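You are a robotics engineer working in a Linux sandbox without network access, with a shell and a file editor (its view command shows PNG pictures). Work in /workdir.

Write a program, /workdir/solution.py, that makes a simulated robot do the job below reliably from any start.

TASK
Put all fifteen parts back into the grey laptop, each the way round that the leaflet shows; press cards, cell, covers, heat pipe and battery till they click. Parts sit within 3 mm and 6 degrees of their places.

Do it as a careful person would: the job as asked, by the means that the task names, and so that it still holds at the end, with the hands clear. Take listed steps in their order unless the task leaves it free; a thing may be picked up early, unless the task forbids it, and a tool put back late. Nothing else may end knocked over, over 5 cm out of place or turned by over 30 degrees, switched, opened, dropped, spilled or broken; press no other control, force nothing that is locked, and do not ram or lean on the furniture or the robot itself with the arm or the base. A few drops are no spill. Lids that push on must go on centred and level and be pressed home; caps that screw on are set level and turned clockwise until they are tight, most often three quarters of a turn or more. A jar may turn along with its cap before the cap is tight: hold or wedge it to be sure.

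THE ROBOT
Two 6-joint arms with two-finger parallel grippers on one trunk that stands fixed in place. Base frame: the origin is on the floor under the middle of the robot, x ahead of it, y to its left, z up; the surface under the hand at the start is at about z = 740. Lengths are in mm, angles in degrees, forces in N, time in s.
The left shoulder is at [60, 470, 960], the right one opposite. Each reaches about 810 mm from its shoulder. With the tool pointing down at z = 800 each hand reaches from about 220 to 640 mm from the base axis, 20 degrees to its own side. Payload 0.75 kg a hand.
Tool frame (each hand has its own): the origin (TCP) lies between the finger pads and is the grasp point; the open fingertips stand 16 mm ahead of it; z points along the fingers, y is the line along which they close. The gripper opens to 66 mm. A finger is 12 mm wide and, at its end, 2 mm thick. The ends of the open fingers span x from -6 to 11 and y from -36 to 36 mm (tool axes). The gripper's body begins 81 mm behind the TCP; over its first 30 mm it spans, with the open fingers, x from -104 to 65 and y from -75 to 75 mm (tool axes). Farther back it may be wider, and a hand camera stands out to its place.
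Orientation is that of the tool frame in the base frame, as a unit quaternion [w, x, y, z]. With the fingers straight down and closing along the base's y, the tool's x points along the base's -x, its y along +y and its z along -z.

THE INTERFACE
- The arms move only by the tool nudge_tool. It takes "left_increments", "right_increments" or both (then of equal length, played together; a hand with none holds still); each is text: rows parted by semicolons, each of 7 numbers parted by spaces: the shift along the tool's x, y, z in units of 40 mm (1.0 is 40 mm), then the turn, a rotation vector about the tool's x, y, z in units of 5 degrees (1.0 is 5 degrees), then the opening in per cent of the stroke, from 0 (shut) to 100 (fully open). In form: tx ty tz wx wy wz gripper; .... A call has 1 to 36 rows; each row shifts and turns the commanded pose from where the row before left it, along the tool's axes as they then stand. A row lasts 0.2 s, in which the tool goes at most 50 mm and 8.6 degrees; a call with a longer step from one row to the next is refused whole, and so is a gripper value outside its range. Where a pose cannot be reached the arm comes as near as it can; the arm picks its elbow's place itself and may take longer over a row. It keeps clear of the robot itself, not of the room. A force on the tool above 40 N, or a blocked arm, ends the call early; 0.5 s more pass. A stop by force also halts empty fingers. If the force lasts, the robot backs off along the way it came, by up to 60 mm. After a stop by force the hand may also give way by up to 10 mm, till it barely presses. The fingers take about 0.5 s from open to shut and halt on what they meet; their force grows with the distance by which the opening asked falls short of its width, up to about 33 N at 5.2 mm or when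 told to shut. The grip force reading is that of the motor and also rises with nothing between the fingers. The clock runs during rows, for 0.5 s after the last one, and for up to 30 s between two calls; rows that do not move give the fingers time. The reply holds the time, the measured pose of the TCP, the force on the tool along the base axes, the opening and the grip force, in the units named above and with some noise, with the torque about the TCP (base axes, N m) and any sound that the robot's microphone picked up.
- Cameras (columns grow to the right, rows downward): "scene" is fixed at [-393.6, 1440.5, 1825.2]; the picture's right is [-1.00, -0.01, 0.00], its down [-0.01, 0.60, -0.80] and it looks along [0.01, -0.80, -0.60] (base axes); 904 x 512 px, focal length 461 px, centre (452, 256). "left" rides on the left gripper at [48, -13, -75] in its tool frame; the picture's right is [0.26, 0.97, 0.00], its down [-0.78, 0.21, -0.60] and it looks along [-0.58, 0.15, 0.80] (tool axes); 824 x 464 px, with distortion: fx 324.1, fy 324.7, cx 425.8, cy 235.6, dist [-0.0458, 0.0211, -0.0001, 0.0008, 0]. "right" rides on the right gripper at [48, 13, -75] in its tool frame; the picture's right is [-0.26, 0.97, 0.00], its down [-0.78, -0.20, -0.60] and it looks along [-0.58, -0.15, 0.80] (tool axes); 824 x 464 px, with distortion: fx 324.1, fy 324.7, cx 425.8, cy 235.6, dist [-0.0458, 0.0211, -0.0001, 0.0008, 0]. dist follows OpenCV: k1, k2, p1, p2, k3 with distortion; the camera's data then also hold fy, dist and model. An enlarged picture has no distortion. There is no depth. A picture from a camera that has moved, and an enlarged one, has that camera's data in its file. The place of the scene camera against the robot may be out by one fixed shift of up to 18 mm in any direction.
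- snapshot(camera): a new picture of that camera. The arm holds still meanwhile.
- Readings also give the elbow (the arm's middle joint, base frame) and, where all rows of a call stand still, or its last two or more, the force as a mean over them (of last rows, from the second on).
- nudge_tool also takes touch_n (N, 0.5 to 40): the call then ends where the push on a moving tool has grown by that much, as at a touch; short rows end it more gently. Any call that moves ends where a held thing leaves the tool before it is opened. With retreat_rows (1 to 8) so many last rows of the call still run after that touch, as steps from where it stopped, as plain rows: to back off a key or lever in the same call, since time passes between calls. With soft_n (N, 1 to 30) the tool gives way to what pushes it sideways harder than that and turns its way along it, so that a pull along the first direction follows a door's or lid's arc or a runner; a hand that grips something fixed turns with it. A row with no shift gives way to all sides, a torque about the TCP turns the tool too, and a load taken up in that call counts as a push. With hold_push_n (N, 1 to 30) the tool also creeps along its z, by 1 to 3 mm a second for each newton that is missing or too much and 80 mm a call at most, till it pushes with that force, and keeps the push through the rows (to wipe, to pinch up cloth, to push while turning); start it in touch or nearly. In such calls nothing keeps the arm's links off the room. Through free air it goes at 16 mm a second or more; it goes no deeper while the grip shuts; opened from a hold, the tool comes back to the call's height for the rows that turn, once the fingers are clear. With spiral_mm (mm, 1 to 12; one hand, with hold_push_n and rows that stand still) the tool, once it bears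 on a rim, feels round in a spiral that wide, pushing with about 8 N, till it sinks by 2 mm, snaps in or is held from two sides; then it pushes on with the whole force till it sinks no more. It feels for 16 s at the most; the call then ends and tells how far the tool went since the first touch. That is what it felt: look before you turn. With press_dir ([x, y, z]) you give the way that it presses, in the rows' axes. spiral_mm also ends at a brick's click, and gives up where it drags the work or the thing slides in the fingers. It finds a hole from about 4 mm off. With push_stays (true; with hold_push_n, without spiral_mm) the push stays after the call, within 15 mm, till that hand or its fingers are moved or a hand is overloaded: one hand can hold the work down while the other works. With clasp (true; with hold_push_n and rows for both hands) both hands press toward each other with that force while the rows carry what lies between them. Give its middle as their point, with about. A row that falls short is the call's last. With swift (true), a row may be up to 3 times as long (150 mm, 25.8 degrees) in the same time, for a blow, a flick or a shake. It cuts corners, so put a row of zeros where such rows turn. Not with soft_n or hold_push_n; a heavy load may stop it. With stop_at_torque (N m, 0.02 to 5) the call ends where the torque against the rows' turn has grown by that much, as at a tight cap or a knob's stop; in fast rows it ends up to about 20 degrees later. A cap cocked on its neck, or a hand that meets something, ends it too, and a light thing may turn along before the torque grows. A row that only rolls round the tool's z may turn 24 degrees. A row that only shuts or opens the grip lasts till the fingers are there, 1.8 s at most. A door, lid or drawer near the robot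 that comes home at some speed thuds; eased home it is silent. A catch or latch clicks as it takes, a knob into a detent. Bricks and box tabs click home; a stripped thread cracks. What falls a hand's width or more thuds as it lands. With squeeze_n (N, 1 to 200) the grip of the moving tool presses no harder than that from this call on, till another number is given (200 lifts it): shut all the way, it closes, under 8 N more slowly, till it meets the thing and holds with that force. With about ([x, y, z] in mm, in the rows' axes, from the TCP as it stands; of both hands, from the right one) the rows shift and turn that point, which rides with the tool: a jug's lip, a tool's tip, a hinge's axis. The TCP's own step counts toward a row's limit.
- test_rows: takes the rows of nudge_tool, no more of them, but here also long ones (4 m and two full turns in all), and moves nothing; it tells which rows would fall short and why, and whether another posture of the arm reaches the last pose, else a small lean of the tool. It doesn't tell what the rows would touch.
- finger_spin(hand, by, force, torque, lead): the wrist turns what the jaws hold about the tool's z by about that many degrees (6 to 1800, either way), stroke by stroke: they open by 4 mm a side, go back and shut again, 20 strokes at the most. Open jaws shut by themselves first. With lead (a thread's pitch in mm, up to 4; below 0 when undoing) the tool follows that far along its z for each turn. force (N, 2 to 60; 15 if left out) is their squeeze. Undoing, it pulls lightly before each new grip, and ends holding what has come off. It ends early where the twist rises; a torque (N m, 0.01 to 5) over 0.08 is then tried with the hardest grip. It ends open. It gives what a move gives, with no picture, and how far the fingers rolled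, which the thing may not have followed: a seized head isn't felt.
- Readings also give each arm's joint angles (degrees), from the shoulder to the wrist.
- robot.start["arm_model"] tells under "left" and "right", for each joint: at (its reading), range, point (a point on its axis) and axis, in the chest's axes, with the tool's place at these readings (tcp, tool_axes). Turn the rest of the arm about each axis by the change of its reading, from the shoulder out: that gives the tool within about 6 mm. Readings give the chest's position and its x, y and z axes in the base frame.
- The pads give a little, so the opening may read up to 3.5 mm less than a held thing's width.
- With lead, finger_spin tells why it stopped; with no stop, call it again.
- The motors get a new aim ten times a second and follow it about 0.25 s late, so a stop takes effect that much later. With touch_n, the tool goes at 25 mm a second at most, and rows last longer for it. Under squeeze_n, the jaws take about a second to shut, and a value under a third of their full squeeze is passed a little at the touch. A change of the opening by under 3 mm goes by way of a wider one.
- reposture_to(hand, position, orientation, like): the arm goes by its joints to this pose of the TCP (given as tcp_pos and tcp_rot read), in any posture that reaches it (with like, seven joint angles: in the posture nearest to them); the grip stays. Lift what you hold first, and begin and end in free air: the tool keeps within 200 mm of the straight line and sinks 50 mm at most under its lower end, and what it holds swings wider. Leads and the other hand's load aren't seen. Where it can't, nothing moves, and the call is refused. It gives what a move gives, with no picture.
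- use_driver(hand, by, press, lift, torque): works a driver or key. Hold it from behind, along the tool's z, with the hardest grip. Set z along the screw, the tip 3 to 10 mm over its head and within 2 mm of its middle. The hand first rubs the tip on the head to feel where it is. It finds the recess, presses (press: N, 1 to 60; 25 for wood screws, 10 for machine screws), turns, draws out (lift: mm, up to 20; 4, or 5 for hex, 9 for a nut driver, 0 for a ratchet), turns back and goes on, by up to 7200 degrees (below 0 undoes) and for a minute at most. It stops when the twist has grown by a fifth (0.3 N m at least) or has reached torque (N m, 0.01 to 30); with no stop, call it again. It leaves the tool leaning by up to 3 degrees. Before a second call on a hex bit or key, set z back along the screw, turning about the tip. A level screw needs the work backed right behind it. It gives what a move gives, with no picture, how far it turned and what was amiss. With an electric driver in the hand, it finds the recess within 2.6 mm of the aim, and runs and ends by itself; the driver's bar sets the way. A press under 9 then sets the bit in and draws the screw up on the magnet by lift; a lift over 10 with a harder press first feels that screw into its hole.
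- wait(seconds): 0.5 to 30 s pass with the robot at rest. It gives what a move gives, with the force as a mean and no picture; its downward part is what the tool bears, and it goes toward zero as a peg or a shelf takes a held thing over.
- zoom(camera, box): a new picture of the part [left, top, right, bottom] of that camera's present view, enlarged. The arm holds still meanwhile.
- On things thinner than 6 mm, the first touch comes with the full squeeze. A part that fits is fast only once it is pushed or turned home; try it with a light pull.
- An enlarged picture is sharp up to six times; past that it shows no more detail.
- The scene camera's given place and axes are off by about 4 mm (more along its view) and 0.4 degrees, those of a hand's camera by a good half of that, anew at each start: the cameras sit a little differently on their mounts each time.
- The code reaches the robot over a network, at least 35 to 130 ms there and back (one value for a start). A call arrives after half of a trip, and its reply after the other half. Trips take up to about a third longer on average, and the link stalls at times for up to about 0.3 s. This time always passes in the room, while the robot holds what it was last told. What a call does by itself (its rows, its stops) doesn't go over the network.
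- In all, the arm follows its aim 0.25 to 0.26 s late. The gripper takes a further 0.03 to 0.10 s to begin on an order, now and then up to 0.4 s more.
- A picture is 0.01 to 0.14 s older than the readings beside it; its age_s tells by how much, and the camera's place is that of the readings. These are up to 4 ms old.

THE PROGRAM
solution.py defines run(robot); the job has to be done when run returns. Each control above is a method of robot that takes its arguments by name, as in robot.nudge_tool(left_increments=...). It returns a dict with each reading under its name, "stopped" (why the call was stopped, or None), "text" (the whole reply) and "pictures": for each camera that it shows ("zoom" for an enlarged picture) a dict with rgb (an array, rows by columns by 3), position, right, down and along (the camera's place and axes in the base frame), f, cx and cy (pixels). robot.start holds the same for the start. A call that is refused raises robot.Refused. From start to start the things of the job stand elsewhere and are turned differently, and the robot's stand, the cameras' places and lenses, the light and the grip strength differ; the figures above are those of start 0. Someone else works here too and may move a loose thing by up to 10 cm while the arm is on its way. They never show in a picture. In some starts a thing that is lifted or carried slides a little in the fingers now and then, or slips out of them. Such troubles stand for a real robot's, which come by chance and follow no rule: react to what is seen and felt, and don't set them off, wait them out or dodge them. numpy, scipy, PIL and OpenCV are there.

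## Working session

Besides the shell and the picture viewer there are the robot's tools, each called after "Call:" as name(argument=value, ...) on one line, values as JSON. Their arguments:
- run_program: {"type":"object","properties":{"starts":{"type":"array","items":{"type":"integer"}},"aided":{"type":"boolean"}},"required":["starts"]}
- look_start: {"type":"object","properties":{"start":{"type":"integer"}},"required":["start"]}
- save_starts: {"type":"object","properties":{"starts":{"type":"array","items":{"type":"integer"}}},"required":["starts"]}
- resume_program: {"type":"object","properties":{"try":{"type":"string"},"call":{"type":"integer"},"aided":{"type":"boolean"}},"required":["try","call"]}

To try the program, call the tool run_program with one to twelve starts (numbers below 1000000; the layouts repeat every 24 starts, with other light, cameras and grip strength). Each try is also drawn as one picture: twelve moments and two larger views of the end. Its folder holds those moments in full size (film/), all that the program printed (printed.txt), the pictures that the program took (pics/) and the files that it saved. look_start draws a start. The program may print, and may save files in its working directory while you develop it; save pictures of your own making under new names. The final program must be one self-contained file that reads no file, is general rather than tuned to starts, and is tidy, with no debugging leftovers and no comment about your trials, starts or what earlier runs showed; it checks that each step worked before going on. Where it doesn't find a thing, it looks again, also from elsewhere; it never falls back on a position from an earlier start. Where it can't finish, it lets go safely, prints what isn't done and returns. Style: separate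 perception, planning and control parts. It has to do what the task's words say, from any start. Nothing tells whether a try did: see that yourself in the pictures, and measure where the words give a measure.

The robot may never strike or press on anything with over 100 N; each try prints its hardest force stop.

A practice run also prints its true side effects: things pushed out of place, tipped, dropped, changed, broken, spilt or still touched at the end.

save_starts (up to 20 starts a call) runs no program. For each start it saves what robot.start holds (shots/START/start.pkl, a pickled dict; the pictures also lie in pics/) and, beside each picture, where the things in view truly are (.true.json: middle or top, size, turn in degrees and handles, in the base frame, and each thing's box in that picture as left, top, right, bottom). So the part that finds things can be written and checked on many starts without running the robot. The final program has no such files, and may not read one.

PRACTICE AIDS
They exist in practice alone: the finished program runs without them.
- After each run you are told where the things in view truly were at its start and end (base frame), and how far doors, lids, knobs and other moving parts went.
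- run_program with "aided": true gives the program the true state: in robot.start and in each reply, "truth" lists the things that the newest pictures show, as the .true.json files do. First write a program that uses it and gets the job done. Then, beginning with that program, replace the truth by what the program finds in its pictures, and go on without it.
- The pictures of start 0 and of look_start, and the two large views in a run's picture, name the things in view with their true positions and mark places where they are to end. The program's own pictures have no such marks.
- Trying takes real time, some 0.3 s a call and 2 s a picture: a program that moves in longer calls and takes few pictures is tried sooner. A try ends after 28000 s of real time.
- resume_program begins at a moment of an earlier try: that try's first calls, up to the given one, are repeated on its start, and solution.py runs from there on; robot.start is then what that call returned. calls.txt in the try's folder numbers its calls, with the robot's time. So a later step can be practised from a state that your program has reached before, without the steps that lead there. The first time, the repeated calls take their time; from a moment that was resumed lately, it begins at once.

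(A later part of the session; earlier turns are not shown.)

View /tmp/a.png

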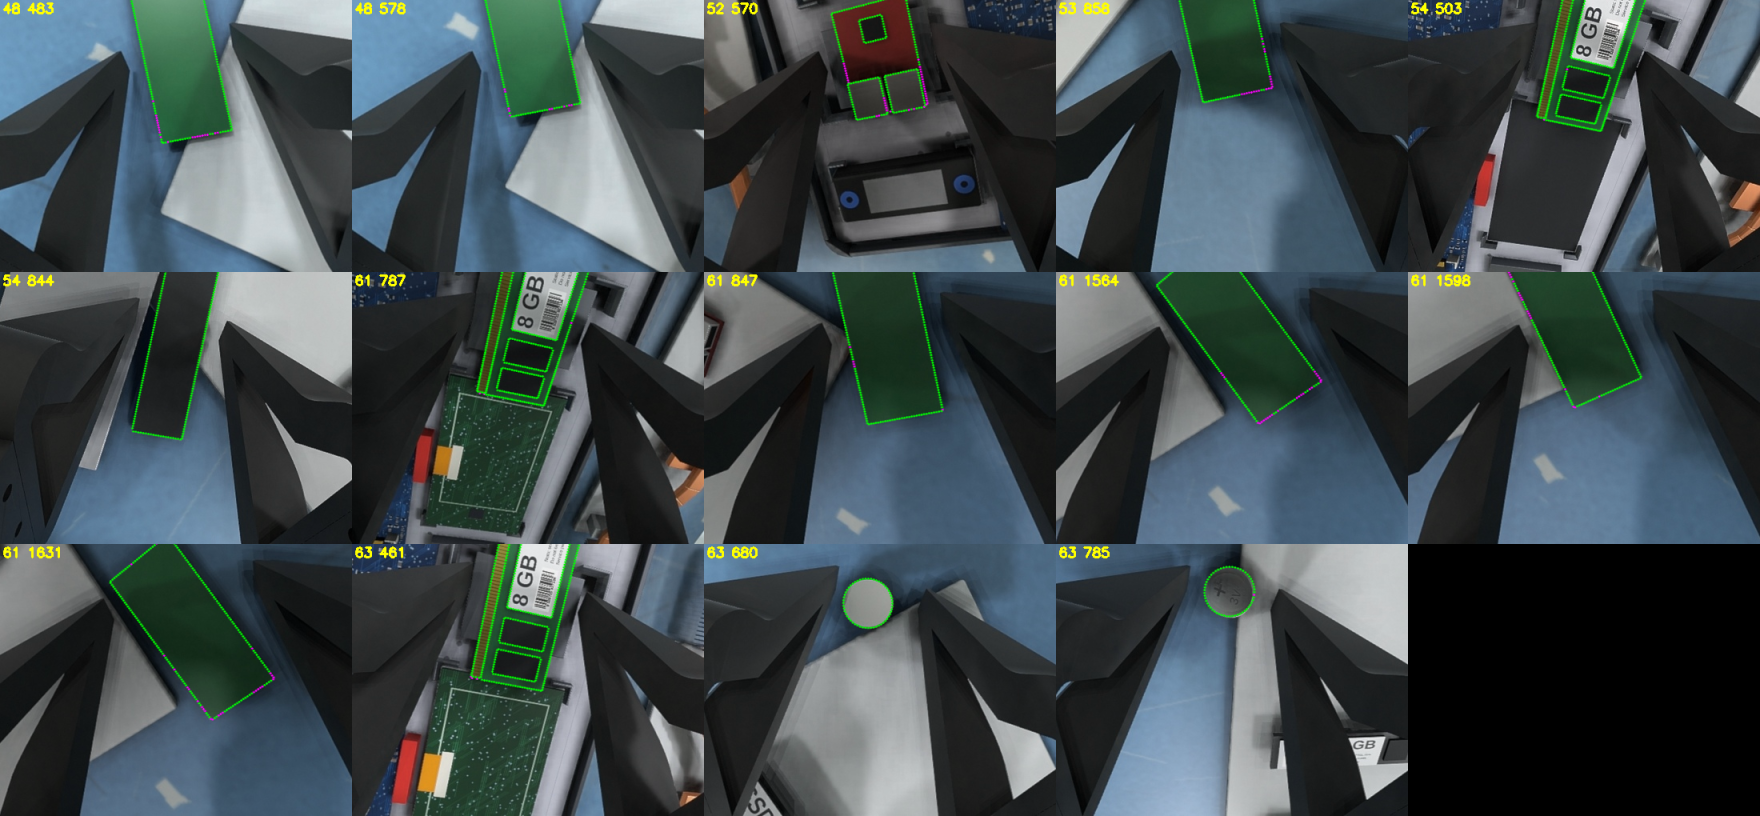

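```bash
cd /workdir && wc -l src/*.py && cat src/00_head.py src/10_models.py
```

```text
    78 src/00_head.py
   197 src/10_models.py
    49 src/20_kin.py
   276 src/30_vision.py
    69 src/35_calib.py
   238 src/40_scene.py
   160 src/50_plan.py
   344 src/55_grasp.py
   174 src/60_control.py
   462 src/70_job.py
  2047 total
"""Refit the fifteen parts of an opened laptop with a two-armed robot.

Layout: geometry, models, perception, planning, control, the job.
Lengths are in mm and angles in degrees. A pose is a 4x4 matrix; a_b maps frame b into frame a.
"""
import contextlib
import functools
import itertools
import math
from dataclasses import dataclass, replace

import cv2
import numpy as np
import scipy.fft
from scipy.optimize import least_squares
from scipy.spatial.transform import Rotation
from scipy.stats import qmc


class Trouble(Exception):
    """A step did not work out."""


# ---------------------------------------------------------------- geometry

def pose(position=(0, 0, 0), rotation=None):
    matrix = np.eye(4)
    matrix[:3, 3] = position
    if rotation is not None:
        matrix[:3, :3] = rotation
    return matrix


def shift(x=0.0, y=0.0, z=0.0):
    return pose((x, y, z))


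def turn(x=0.0, y=0.0, z=0.0):
    """The pose that turns by the rotation vector (x, y, z)."""
    return pose(rotation=Rotation.from_rotvec([x, y, z], degrees=True).as_matrix())


def inv(a):
    return pose(-a[:3, :3].T @ a[:3, 3], a[:3, :3].T)


def apply(a, points):
    return np.asarray(points, float) @ a[:3, :3].T + a[:3, 3]


def apply_each(poses, points):
    """The points as moved by one pose, or by each of many."""
    return points @ poses[..., :3, :3].swapaxes(-1, -2) + poses[..., None, :3, 3]


def rotvec(a):
    return Rotation.from_matrix(a[:3, :3]).as_rotvec(degrees=True)


def yaw_of(a):
    return np.degrees(np.arctan2(a[1, 0] - a[0, 1], a[0, 0] + a[1, 1]))


def tilt_of(a):
    return np.degrees(np.arccos(np.clip(a[2, 2], -1, 1)))


def levelled(a):
    return shift(*a[:3, 3]) @ turn(z=yaw_of(a))


def wrap(angle, period=360.0):
    return (angle + period / 2) % period - period / 2


def norm(vector):
    return float(np.linalg.norm(vector))


# ---------------------------------------------------------------- models

BLACK, GREY, PALE, WHITE = (44, 44, 46), (120, 122, 125), (178, 178, 174), (215, 215, 218)
GOLD, ORANGE, RED, COPPER = (180, 155, 75), (205, 135, 48), (168, 58, 54), (182, 116, 74)
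GREEN, DARK_GREEN, BLUE, NAVY = (56, 106, 71), (48, 77, 58), (35, 72, 124), (48, 78, 130)


@dataclass
class Prism:
    """An upright piece of one colour with a convex, anticlockwise outline."""
    outline: np.ndarray
    low: float
    high: float
    colour: tuple
    border: str = 'edge'    # or 'line' for a thin pale line round it, or None if it is not to be traced

    def corners(self):
        return np.vstack([np.c_[self.outline, np.full(len(self.outline), z)] for z in (self.high, self.low)])

    def moved(self, by):
        outline = apply(levelled(by), np.c_[self.outline, np.zeros(len(self.outline))])[:, :2]
        return Prism(outline, self.low + by[2, 3], self.high + by[2, 3], self.colour, self.border)


def block(x0, x1, y0, y1, low, high, colour, border='edge'):
    (x0, x1), (y0, y1) = sorted((x0, x1)), sorted((y0, y1))
    return Prism(np.array([[x0, y0], [x1, y0], [x1, y1], [x0, y1]], float), low, high, colour, border)


def disc(x, y, radius, low, high, colour, border='edge'):
    angles = np.linspace(0, 2 * np.pi, int(8 + 2 * radius), endpoint=False)
    return Prism(np.c_[x + radius * np.cos(angles), y + radius * np.sin(angles)], low, high, colour, border)


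def strip(line, width, low, high, colour):
    """The prisms of a band that follows a line of points."""
    line = np.array(line, float)
    steps = np.diff(line, axis=0)
    normals = steps[:, ::-1] * [-1, 1] / np.linalg.norm(steps, axis=1, keepdims=True)
    before, after = np.vstack([normals[:1], normals]), np.vstack([normals, normals[-1:]])
    out = width / 2 * (before + after) / (1 + (before * after).sum(1, keepdims=True))
    return [Prism(np.array([line[k] - out[k], line[k + 1] - out[k + 1], line[k + 1] + out[k + 1], line[k] + out[k]]),
                  low, high, colour) for k in range(len(steps))]


@dataclass
class Hold:
    """Two opposite sides by which a part can be gripped."""
    width: float
    span: float             # how far from their middle
    height: float           # of the fingertips over the part's foot
    heading: float = 0.0    # the direction in which the sides run
    middle: tuple = (0.0, 0.0)
    cost: float = 0.0
    rolls: bool = False     # whether it is a bar that rolls into line between the jaws


@dataclass(eq=False)
class Model:
    """A thing's shape in its own frame: x to the right and y away as it lies in the laptop, z up from its foot."""
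    name: str
    size: tuple
    prisms: list
    holds: tuple = ()
    period: float = 360.0    # the turn after which it looks the same; 0 if it is round
    repeat: tuple = ()       # the step by which a pattern on it repeats
    upright: object = None   # if this is a part that lies face down, the same part face up

    @property
    def radius(self):
        return math.hypot(*self.size[:2]) / 2

    @property
    def kind(self):
        return self.upright or self

    def faces(self):
        """The models of this part face up and, if it is a flat one with a blank back, face down."""
        if self.upright or any(hold.rolls for hold in self.holds):
            return self.upright.faces if self.upright else [self]
        base, period = self.prisms[0], self.period and (90 if self.size[0] == self.size[1] else 180)
        back = base.moved(shift(z=self.size[2] - base.high))
        return [self, Model(f'upturned {self.name}', self.size, [back], self.holds, period, upright=self)]


TOUCHPAD = Model('touchpad', (96, 54, 4), [
    block(-48, 48, -27, 27, 0, 2.4, DARK_GREEN), block(-28.6, 28.6, -21.5, 21.5, 2.4, 2.41, DARK_GREEN, 'line'),
    block(-11.2, 11.2, 14.8, 20, 2.4, 3.8, WHITE), block(-9.05, 9.05, 20, 27, 2.4, 3.7, ORANGE),
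    block(-38.8, -30.45, -4.15, 4.15, 2.4, 3.2, BLACK)], [Hold(54, 28, -0.8)])
SPEAKER = Model('speaker', (24, 62, 10), [
    block(-11.8, 11.8, -31, 31, 0, 9.6, BLACK), block(-8.05, 8.05, -17.2, 17.2, 9.6, 10.6, GREY),
    *[disc(0, y, 4.25, 9.6, 10.7, (70, 108, 185)) for y in (-25.3, 25.3)]],
    [Hold(24, 12, 4, 90), Hold(62, 0, 4, cost=4)], 180)
FAN = Model('fan', (54, 54, 9), [
    Prism(np.array([[-20, -27], [20, -27], [25, -25], [27, -20], [27, 27], [-27, 27], [-27, -20], [-25, -25]], float),
          0, 8.8, BLACK),
    block(-25.15, 25.15, 21.5, 26.6, 8.8, 9, ORANGE), disc(0, -2.05, 19.45, 9, 9.1, BLACK, 'line'),
    disc(0, -2.05, 9, 9.1, 9.2, (185, 198, 208))], [Hold(54, 0, 4), Hold(54, 0, 4, 90)])
MEMORY = Model('memory module', (70, 30, 4), [
    block(-35, 35, -15, 15, 0, 2.4, GREEN), block(-34.3, 34.3, 11.2, 15, 2.4, 2.5, GOLD),
    block(-31.2, -21.15, -11, 7.1, 2.4, 3.6, BLACK), block(-18.1, -8.05, -11, 7.1, 2.4, 3.6, BLACK),
    block(-4, 32.25, -11.05, 7, 3.8, 3.9, WHITE)], [Hold(30, 20, -1)])
PORT_BOARD = Model('port board', (44, 30, 8), [
    block(-22, 22, -15, 15, 0, 2.4, RED), block(-16.65, -7.65, -4.5, 4.5, 2.4, 3.4, BLACK),
    *[block(6.5, 21.4, s * 1.05, s * 13.95, 2.4, 8.1, (150, 150, 148)) for s in (-1, 1)]],
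    [Hold(30, 6, -1), Hold(44, 0, -1, 90)])
WIRELESS = Model('wireless card', (30, 22, 4), [
    block(-15, 15, -11, 11, 0, 2.4, (190, 186, 172)), block(-12.25, 8.3, -9.3, 9.3, 2.4, 4.2, WHITE),
    block(11.15, 15, -10.1, 10.1, 2.4, 2.5, (182, 170, 125))], [Hold(22, 0, -1), Hold(30, 0, -1, 90)])
CELL = Model('clock cell', (20, 20, 3.2), [disc(0, 0, 10, 0, 3.2, (140, 141, 142))], [Hold(20, 0, -1)], 0)
DRIVE = Model('drive card', (80, 22, 4), [
    block(-40, 40, -11, 11, 0, 2.4, BLACK), block(-37.05, 15.2, -9.6, 9.6, 3.9, 4, WHITE),
    block(36.5, 40, -10.3, 10.3, 2.4, 2.5, GOLD)], [Hold(22, 10, -1, middle=(-4, 0))])
SHIELD = Model('shield', (160, 40, 8), [
    block(-80, 80, -20, 20, 0, 8, PALE),
    *[disc(6.4 * k, y, 0.9, 8, 8.01, BLACK) for k in range(-11, 12) for y in (-10, 0, 10)]],
    [Hold(40, 50, 3)], 180, (6.4, 0))
SPREADER = Model('heat spreader', (66, 22, 5), [
    block(-33, 33, -11, 11, 0, 5, (10, 35, 80)),
    *[block(-33, 33, y - 1, y + 1, 5, 5.01, BLUE) for y in (-10, -5, 0, 5, 10)]], [Hold(22, 10, 0)], 180, (0, 5))
PIPE_LINE = [(30.2, 0), (40.2, 3), (66.7, 24), (77.7, 27.6), (146, 27.6)]
HEAT_PIPE = Model('heat pipe', (293, 52, 10), [
    block(-22, 22, -18, 18, 0, 3, COPPER),
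    *strip([(-x, y) for x, y in PIPE_LINE[::-1]] + PIPE_LINE, 9.7, 4.6, 8.2, COPPER)],
    [Hold(36, 6, -0.8), Hold(10, 24, 3.2, cost=1, rolls=True)])
BATTERY = Model('battery', (196, 56, 9), [
    block(-98.4, 98.4, -28, 28, 0, 8.8, BLACK), block(-15.15, 15.15, 18.7, 27.8, 8.8, 9.3, RED),
    block(35.55, 89.65, -21.7, 9.25, 8.8, 8.9, (195, 197, 198))], [Hold(56, 0, 3)])

FLOOR, PAD = -2.3, 1.95
LAPTOP = Model('laptop', (340, 241, 20), [
    block(-165, 165, -112, 112, FLOOR, FLOOR, (190, 190, 200), None),
    block(-167.1, 167.1, -32.7, 34.5, FLOOR, 0, NAVY), block(-86.6, 86.6, 30, 109.3, FLOOR, 0, NAVY),
    block(-48, 48, -97, -43, FLOOR, FLOOR + 0.1, (62, 62, 64)), block(-15, 15, -39.7, -33.7, FLOOR, 3.6, RED),
    block(-15, 15, 64, 90, 0, 0.5, (55, 135, 85)), block(-8.1, 8.1, 71.3, 82.6, 0.5, 1.1, (160, 162, 168)),
    block(-143, -66.6, -21.65, -9.7, 0, PAD, BLACK), block(-71.1, -66.75, -21.4, -9.9, PAD, PAD + 0.1, GOLD),
    block(33.3, 59.4, -21.65, -9.7, 0, PAD, BLACK), block(54.8, 59.1, -21.4, -9.9, PAD, PAD + 0.1, GOLD),
    disc(-14.1, -15.6, 8.15, 0, PAD, BLACK), block(122, 162, -19.6, 0.5, 0, PAD, BLACK),
    *[prism for s in (-1, 1) for prism in (
        disc(s * 121, 64.85, 18.9, FLOOR, FLOOR + 0.1, BLACK),
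        block(s * 129, s * 145, -92, -52, FLOOR, FLOOR + 0.1, BLACK),
        block(s * 62.4, s * 96.9, -92.2, -45.9, FLOOR, 2.4, GREY),
        block(s * 6.35, s * 72.3, 18.65, 38.7, 0, PAD, BLACK),
        block(s * 9.1, s * 69.5, 38.7, 42.7, PAD, PAD + 0.1, GOLD))]],
    [Hold(4, 20, -0.5, middle=(x, -116.5)) for x in (-95, 95)])

LAPTOP_RIM = [block(-170, 170, s * 114.5, s * 119, FLOOR, 11, GREY) for s in (-1, 1)] + [
    block(s * 165, s * 170, -120, 120, FLOOR, 11, GREY) for s in (-1, 1)]
# The room to leave for the pen cup and the calendar that stand behind the laptop.
NEIGHBOURS = [block(-440, -315, 300, 420, 0, 150, GREY),
              Prism(np.array([[323, 322], [461, 285], [492, 400], [354, 437]]), 0, 160, GREY)]


@dataclass(eq=False)
class Bay:
    """A part's place in the laptop."""
    model: Model
    seat: np.ndarray        # the pose of the part there, in the laptop's frame
    guides: list            # the posts that stand round it
    clicks: bool = True     # whether a catch takes the part


def corner_guides(x, y, half_x, half_y, length, top):
    return [block(x + a * (half_x - length), x + a * (half_x + 3), y + b * (half_y - length), y + b * (half_y + 3),
                  FLOOR, top, GREY) for a in (-1, 1) for b in (-1, 1)]


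def cornered_bay(model, x, y, z, length, top, clicks=True):
    return Bay(model, shift(x, y, z), corner_guides(x, y, model.size[0] / 2, model.size[1] / 2, length, top), clicks)


BAYS = [    # in the leaflet's order
    cornered_bay(SPEAKER, -137, -72.4, FLOOR, 6, 1.6, False), cornered_bay(SPEAKER, 137, -72.4, FLOOR, 6, 1.6, False),
    cornered_bay(TOUCHPAD, 0, -70, FLOOR, 6, 1.6, False),
    cornered_bay(FAN, -121, 66.7, FLOOR, 13.5, 1.6, False), cornered_bay(FAN, 121, 66.7, FLOOR, 13.5, 1.6, False),
    cornered_bay(MEMORY, -39.3, 28.7, PAD, 4, 4.3), cornered_bay(MEMORY, 39.3, 28.7, PAD, 4, 4.3),
    cornered_bay(PORT_BOARD, 142, -9.6, PAD, 3.5, 4.3),
    cornered_bay(WIRELESS, 46.35, -15.7, PAD, 3.5, 4.3),
    Bay(CELL, shift(-14.1, -15.6, PAD), corner_guides(-14.1, -15.6, 8.5, 6, 1, 4.3)),
    cornered_bay(DRIVE, -104.7, -15.7, PAD, 3.5, 4.3),
    cornered_bay(SHIELD, 0, 28.7, 0, 6, 4),
    Bay(SPREADER, shift(-108.7, -15.7, 6.7), corner_guides(-108.7, -15.7, 25, 12, 2, 9)),
    Bay(HEAT_PIPE, shift(0, 77, PAD), corner_guides(0, 77, 22, 18, 6, 4.5)),
    cornered_bay(BATTERY, 0, -70, 2.6, 9, 6.3)]

STROKE = 66.0
# One finger as two convex pieces, in the tool's frame with the gripper shut.
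FINGER_BLADE = np.array([[9.1, 0, 15.1], [9.1, 1.55, 15.3], [-0.9, 0, 15.1], [-0.9, 1.4, 15.3], [20.9, 4.9, -40.7],
                         [20.6, 23, -38.7], [-29.8, 7.4, -75], [-29, 24, -75], [20, 24, -75], [20, 8, -75]])
FINGER_ROOT = np.array([[x, y, z] for y in (6, 22.5) for x, z in
                        ((21, -41), (26.6, -45), (32.6, -51), (35, -59), (32.6, -67), (27.6, -77), (8, -77))])


def finger_pieces(gap, pieces=(FINGER_BLADE, FINGER_ROOT)):
    return [(piece + [0, gap / 2, 0]) * [1, side, 1] for piece in pieces for side in (-1, 1)]
```

```bash
cd /workdir && cat src/55_grasp.py
```

```text
# ---------------------------------------------------------------- planning: grasps

PITCHES = (-33, -27, -21, -14, -7, 0, 7, 14, 21, 27, 32, 35, 37.5)
JAW_MARGIN = 4.5
TIPPINGS = (0, 5, 10, 15, 20, 25, 30, 35)
STOPOVER_COST = 6.0    # of setting a part down in the laptop, to take it with the other hand or another grasp
DRAG = 40.0            # how far a part that cannot be gripped is drawn over the table
OVERTURN = 113.0       # how far a part that lies face down is tipped before it is let go
EASY_REACH = 690.0     # the stretch up to which the bays are easy to fill


@dataclass(eq=False)
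class Grasp:
    hold: Hold
    spot: np.ndarray    # between the fingertips, in the part's frame, with x along the sides that are held
    lean: np.ndarray    # the tool's pose in that spot's frame
    cost: float

    @functools.cache
    def part_tool(self, spin=0):
        """The tool's pose in the part's frame, with the jaws askew by spin."""
        return self.spot @ (turn(x=spin) if self.hold.rolls else turn(z=spin)) @ self.lean


@dataclass
class Pick:
    cost: float
    side: str = None
    grasp: Grasp = None
    spin: float = 0

    @property
    def part_tool(self):
        return self.grasp.part_tool(self.spin)


@dataclass
class Put:
    cost: float
    lying: np.ndarray = None      # the part's pose in the laptop's frame
    standing: np.ndarray = None   # and its pose as it is let go, which may be tipped on an edge
    final: bool = False


def deviation(model, wanted, found):
    """How far a part is from a pose: sideways and upward (mm), and turned and tilted (degrees)."""
    error = inv(wanted) @ found
    turned = abs(wrap(yaw_of(error), model.period)) if model.period else 0.0
    return norm(error[:2, 3]), error[2, 3], turned, tilt_of(error)


def corners_of(model):
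    return np.vstack([prism.corners() for prism in model.prisms])


def cheapest(options):
    return min(options, key=lambda option: option.cost)


def touching(heading, pitch, roll=0.0):
    """The tool with the lowest part of its fingertips on the origin."""
    lean = facing(heading, pitch) @ turn(x=roll)
    corners = apply(lean, FINGERTIP)
    share = np.clip(0.5 - pitch / 70, 0, 1)
    x, y, _ = (1 - share) * corners[0] + share * corners[1]
    return shift(-x, -y, -corners[:, 2].min()) @ lean


@functools.cache
def grasps_of(model):
    """The ways to hold a part; a thick one can also be held near its top, and one to be turned over is held aslant."""
    best_pitch, latitude = (37, 8) if model.upright else (16, 22)
    return [Grasp(hold, shift(*hold.middle, hold.height + higher) @ turn(z=hold.heading) @ shift(x=offset),
                  touching(flip, pitch),
                  hold.cost + ((pitch - best_pitch) / latitude) ** 2 + 3 * abs(offset) / model.radius + 2 * higher)
            for hold in model.holds for flip in (0, 180) for pitch in PITCHES if pitch > best_pitch - 3 * latitude
            for offset in np.unique(np.linspace(-hold.span, hold.span, 5))
            for higher in ((0, 2) if hold.height > 0 else (0,))]


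def spins_for(model, hold):
    """The angles by which the jaws may stand askew; they turn the part straight as they shut."""
    if model.period == 0:
        return range(0, 360, 30)
    if hold.rolls:
        return 0, *range(-30, -9, 5), *range(10, 31, 5)
    if model is HEAT_PIPE or hold.width > 55:
        return (0,)
    return (0, -12, 12, -24, 24) if hold.width < 45 else (0, -12, 12)


def jaws_for(hold, skew=0.0):
    """The opening with which to come down round a part."""
    skew *= not hold.rolls
    return min(hold.width / math.cos(math.radians(skew)) + 2 * JAW_MARGIN + abs(skew) / 3, STROKE)


def tipped(model, lying, angle):
    """A part's pose in the laptop when it stands on its near edge, tipped toward the robot."""
    way = math.copysign(1, lying[1, 1])
    edge = shift(y=-way * model.prisms[0].outline[:, 1].max())
    return lying @ edge @ turn(x=way * angle) @ inv(edge)


@functools.cache
def footprint(model):
    xs, ys = (np.linspace(-size / 2, size / 2, size // 2) for size in model.size[:2])
    return np.array(list(itertools.product(xs, ys, [0])))


class Errand:
    """The planner for bringing one part to its bay, directly or by way of a stopover."""

    def __init__(self, scene, part, bay):
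        self.laptop, self.part, self.model, self.bay = scene.level, part, part.model, bay
        self.relief = Relief(scene, without=part)
        self.cradled = tilt_of(part.pose) < LEANING and any(
            first.model is part.model and norm((first.pose - part.pose)[:2, 3]) < 15 for first in scene.stands)
        foot = apply(part.pose, footprint(self.model))
        sunk = np.median(self.relief.under(self.relief.heights, foot) - foot[:, 2])
        self.start = shift(z=max(sunk, 0)) @ part.pose
        seats = [bay.seat @ turn(z=spin) for spin in np.arange(0, 360, self.model.period or 90)]
        self.finals = [Put(angle / 2, seat, tipped(self.model, seat, angle), True)
                       for angle in TIPPINGS for seat in seats]

    def choose(self, puts, side, part_tool, width):
        """The best of some puts for a hand that holds the part so."""
        if not puts:
            return Put(math.inf)
        tools = self.laptop @ np.array([put.standing for put in puts]) @ part_tool
        costs = self.relief.reach_costs(side, tools, width + 3) + [put.cost for put in puts]
        return replace(puts[costs.argmin()], cost=costs.min())

    def resting(self, place):
        """The put that lets the part lie over a place in the laptop, the dearer the less steadily; or None."""
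        relief, foot = self.relief, footprint(self.model)
        points = apply(self.laptop @ place, foot)
        heights = relief.under(relief.heights, points)
        bearing_points = heights > heights.max() - 0.5
        if not relief.under(relief.firm, points[bearing_points]).all():
            return None
        border = relief.under(relief.near, apply(self.laptop @ place, foot * (1 + 3 / np.array(self.model.size))))
        margin = cv2.pointPolygonTest(cv2.convexHull(foot[bearing_points, :2].astype(np.float32)), (0, 0), True)
        if border.max() > heights.max() + 0.5 or margin < 7:
            return None
        lying = shift(z=heights.max() - LAPTOP_LEVEL) @ place
        return Put(STOPOVER_COST + max(0, min(*self.model.size[:2], 36) / 2 - margin), lying, lying)

    def finishes(self):
        """The picks from which the part could go straight into its bay, cheapest first."""
        picks = []
        for side, grasp in itertools.product(SHOULDER, grasps_of(self.model)):
            put = self.choose(self.finals, side, grasp.part_tool(), grasp.hold.width)
            picks.append(Pick(grasp.cost + put.cost, side, grasp))
        return sorted((pick for pick in picks if pick.cost < math.inf), key=lambda pick: pick.cost)

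    def stopovers(self):
        """Where the part could be set down, with the cost of going on from there."""
        spins, half_turn = [turn(z=yaw) for yaw in range(0, 180, 15)], turn(z=180)
        places = [shift(x, y) @ spin for x in range(-140, 141, 10) for y in range(-85, 86, 15) for spin in spins]
        puts = list(filter(None, map(self.resting, places)))
        puts += [Put(put.cost, put.lying @ half_turn, put.lying @ half_turn) for put in puts]
        if not puts or not self.finishes:
            return []
        lyings = self.laptop @ np.array([put.lying for put in puts])
        onward = np.min([pick.cost + self.taking(pick.side, lyings @ pick.grasp.part_tool(spin), pick.grasp.hold, spin)
                         for pick in self.finishes[:50] for spin in spins_for(self.model, pick.grasp.hold)], axis=0)
        return [replace(put, cost=put.cost + cost) for cost, put in zip(onward, puts) if cost < math.inf]

    def best_put(self, side, part_tool, width, limit=math.inf):
        """Where a hand should bring the part that it holds so; what costs more than limit is of no interest."""
        best = Put(0) if self.model.upright else self.choose(self.finals, side, part_tool, width)
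        limit = min(limit, best.cost)
        if limit <= STOPOVER_COST:
            return best
        stopovers = [put for put in self.stopovers if put.cost < limit]
        return cheapest([best, self.choose(stopovers, side, part_tool, width)])

    def skew(self, spin):
        return spin if self.model.period else 0.0

    def taking(self, side, tools, hold, spin):
        """What it costs to take the part by a hold with the tool at these poses."""
        costs = self.relief.reach_costs(side, tools, jaws_for(hold, self.skew(spin)), hold.width)
        return costs + abs(self.skew(spin)) * np.clip(self.model.radius, 40, 100) / 200

    def picks(self, side, hold, spin):
        """The picks by one hand at a hold, with what each costs at the part's present place."""
        grasps = [grasp for grasp in grasps_of(self.model) if grasp.hold is hold]
        costs = self.taking(side, self.start @ np.array([grasp.part_tool(spin) for grasp in grasps]), hold, spin)
        return [Pick(grasp.cost + cost, side, grasp, spin) for grasp, cost in zip(grasps, costs) if cost < math.inf]

    def best_pick(self, tried):
        """The hand and grasp with which to take the part: askew if need be, and unlike the picks already tried."""
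        picks = [pick for side in SHOULDER for hold in self.model.holds for spin in spins_for(self.model, hold)
                 for pick in self.picks(side, hold, spin)]
        for pick, old in itertools.product(picks, tried):
            if pick.side == old.side and pick.grasp.hold is old.grasp.hold:
                pick.cost += 1.5 * math.exp(-norm(pick.part_tool[:3, 3] - old.part_tool[:3, 3]) / 8)
        best, weighed = Pick(math.inf), set()
        for pick in sorted(picks, key=lambda pick: pick.cost):
            if pick.cost < best.cost and (pick.side, pick.grasp) not in weighed:
                weighed.add((pick.side, pick.grasp))
                put = self.best_put(pick.side, pick.grasp.part_tool(), pick.grasp.hold.width, best.cost - pick.cost)
                pick.cost += put.cost
                best = cheapest([best, pick])
        return best

    def badly_placed(self, pick, bearable):
        """Whether the part could be drawn away from a place that adds more than is bearable to the best pick's cost."""
        return (pick.cost > bearable and not self.cradled and bool(self.finishes)
                and pick.cost > self.finishes[0].cost + bearable)

    def crowding(self, pick, wider=0.0):
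        opening = min(jaws_for(pick.grasp.hold, self.skew(pick.spin)) + wider, STROKE)
        return self.relief.crowding(self.start @ pick.part_tool, opening, pick.grasp.hold.width)

    def standoff(self, laptop_tool, width):
        """How far above a pose in the laptop's frame the fingertips would meet something."""
        return -self.relief.finger_room(self.laptop @ laptop_tool, width)

    def way_home(self):
        """The shift over the table that would bring the part to its bay, or None if it lies turned against it."""
        seat = self.laptop @ self.bay.seat
        turned = self.model.upright or deviation(self.model, seat, self.part.pose)[2] >= 8
        return None if turned else shift(*(seat - self.part.pose)[:2, 3])

    def near_home(self, within):
        return self.way_home() is not None and norm(self.way_home()[:3, 3]) < within

    def widest_jaws(self, pick):
        """The opening with which to come down round the part: wider than needed where there is room."""
        wider = 0
        while wider < 6 and abs(self.crowding(pick, wider + 4) - self.crowding(pick)) < 0.1:
            wider += 2
        return min(jaws_for(pick.grasp.hold, self.skew(pick.spin)) + wider, STROKE)


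def best_spill(scene, side, model, held):
    """The pose of the tool in which a part that it took face down is tipped so far that it will topple face up."""
    relief, pitch = Relief(scene), max(math.degrees(math.asin(held[0, 2])) - OVERTURN, -92)
    bare = (relief.heights < TABLE).astype(np.uint8)
    for part in scene.stands:
        paint(bare, apply(part.pose, corners_of(part.model))[:, :2] - relief.CORNER, 0)
    spots = apply(scene.level, [(u, v, 0) for u in range(-440, 441, 20) for v in range(-100, 261, 20)])
    room = relief.under(cv2.distanceTransform(bare, cv2.DIST_L2, 5), spots)
    spot_costs = (model.radius + 60 - room).clip(0) / 5 + np.abs(stretch(spots) - 480) / 100
    lean = facing(0, pitch) @ shift(*-held[:3, 3])
    lowest = apply(lean, np.vstack([GRIPPER, apply(held, corners_of(model))]))[:, 2].min()
    tools = np.array([shift(x, y, PEDESTAL + 9 - lowest) for x, y, _ in spots])[:, None] @ np.array(
        [turn(z=heading) @ lean for heading in range(0, 360, 20)])
    costs = spot_costs[:, None] + sum(relief.reach_costs(side, poses.reshape(-1, 4, 4), STROKE).reshape(len(spots), -1)
                                      for poses in (tools, tools @ shift(z=-model.radius)))
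    if costs.min() == math.inf:
        raise Trouble(f'there is no room to turn the {model.kind.name} over')
    return tools.reshape(-1, 4, 4)[costs.argmin()]


# ---------------------------------------------------------------- planning: pressing and dragging

@dataclass
class Touch:
    cost: float
    side: str
    part_tool: np.ndarray
    move: np.ndarray    # the shift over the table that the hand is to make in touch


@functools.cache
def leans():
    """The poses of the tool with its shut fingertips on the origin, and what each costs."""
    angles = list(itertools.product(range(0, 360, 15), (-45, -39) + PITCHES, (0, -15, 15, -28, 28, -40, 40)))
    return (np.array([touching(*angle) for angle in angles]),
            np.array([((pitch - 12) / 15) ** 2 + (roll / 15) ** 2 for _, pitch, roll in angles]))


def touch_spots(model, way):
    """Where a fingertip may bear on a part, as (cost, point): on its top, or behind it to push a thick one far."""
    half = np.array(model.size[:2]) / 2
    a, b = np.minimum(0.6 * half, 16)
    tops = [(x, y, max(prism.high for prism in model.prisms
                       if cv2.pointPolygonTest(prism.outline.astype(np.float32), (x, y), True) > -4))
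            for x, y in ((0, 0), (-a, 0), (a, 0), (0, -b), (0, b))]
    spots = [(3 * (top is not tops[0]), top) for top in tops if top[2] > tops[0][2] - 1.5]
    if tops[0][2] > 7 and norm(way) > DRAG / 2:
        spots.append((-5, (*-way / np.abs(way / (half + 6)).max(), 2)))
    return spots


def best_touch(errand, arm, move=np.eye(4)):
    """How to bear on a part with shut fingertips, if possible with the arm that is there."""
    poses, lean_costs = leans()
    spots, options = touch_spots(errand.model, (move[:3, 3] @ errand.start[:3, :3])[:2]), []
    for side, (cost, spot) in itertools.product(SHOULDER, spots):
        tools = shift(*apply(errand.start, spot)) @ poses
        turns = np.degrees(np.arccos(np.clip((tools[:, :3, :3] * arm.tool[:3, :3]).sum((1, 2)) / 2 - 0.5, -1, 1)))
        costs = cost + lean_costs + (turns / 60 if side == arm.side else 4) + np.maximum(*(
            errand.relief.reach_costs(side, shift(z=1) @ poses, 0) for poses in (tools, move @ tools)))
        options.append(Touch(costs.min(), side, inv(errand.start) @ tools[costs.argmin()], move))
    return cheapest(options)


def best_drag(errand, arm, need):
    """How to draw a part by a fingertip into its bay, or toward the middle of the arms' reach; or None.

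    The greater the need (the cost of gripping the part where it lies), the more may stand in its way.
    """
    relief, foot = errand.relief, apply(errand.start, footprint(errand.model))

    def hindrance(move):
        swept = np.vstack([foot + share * move[:3, 3] for share in (0.3, 0.6, 1)])
        return 25 * max(0, -relief.room(relief.heights, swept) - 1)

    def awkwardness(move):
        middle = apply(move, errand.start[:3, 3])
        return abs(stretch(middle) - 450) + 3 * max(0, 320 - middle[0]) + hindrance(move)

    moves = [shift(*apply(turn(z=angle), [DRAG, 0, 0])) for angle in range(0, 360, 20)]
    moves = [errand.way_home()] if errand.near_home(20) else [move for move in moves if hindrance(move) < need]
    touches = (best_touch(errand, arm, move) for move in sorted(moves, key=awkwardness)[:3])
    return next((touch for touch in touches if touch.cost < math.inf), None)


def best_haul(scene):
    """How to draw the laptop nearer by its rim, under 4 cm from its first place; None if there is no need."""
    seats = apply(scene.level, [bay.seat[:3, 3] for bay in BAYS])
    others = np.vstack([np.empty((0, 3))] + [apply(part.pose, footprint(part.model)) for part in scene.loose])
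    clear, back = np.array(LAPTOP.size[:2]) / 2 + 3, shift(*(scene.first_place - scene.level)[:2, 3])
    moves = [shift(x, y) @ back for x in (0, -15, -25) for y in range(-28, 29, 7)]
    moves = [move for move in moves if (np.abs(apply(inv(move @ scene.level), others)[:, :2]) > clear).any(1).all()]
    move = min(moves, key=lambda move: stretch(apply(move, seats)).max(), default=np.eye(4))
    if stretch(seats).max() < max(EASY_REACH, stretch(apply(move, seats)).max() + 8):
        return None
    relief, grasps, options = Relief(scene), grasps_of(LAPTOP), []
    tools = scene.level @ np.array([grasp.part_tool() for grasp in grasps])
    off_line = np.abs(np.cross(tools[:, :3, 3] - scene.level[:3, 3], move[:3, 3])[:, 2]) / max(norm(move[:3, 3]), 1)
    for side in SHOULDER:
        costs = relief.reach_costs(side, shift(z=2) @ tools, jaws_for(LAPTOP.holds[0])) + strain(side, move @ tools)
        costs += off_line / 25 + [grasp.cost for grasp in grasps]
        options.append(Touch(costs.min(), side, grasps[costs.argmin()].part_tool(), move))
    return cheapest(options) if cheapest(options).cost < math.inf else None
```

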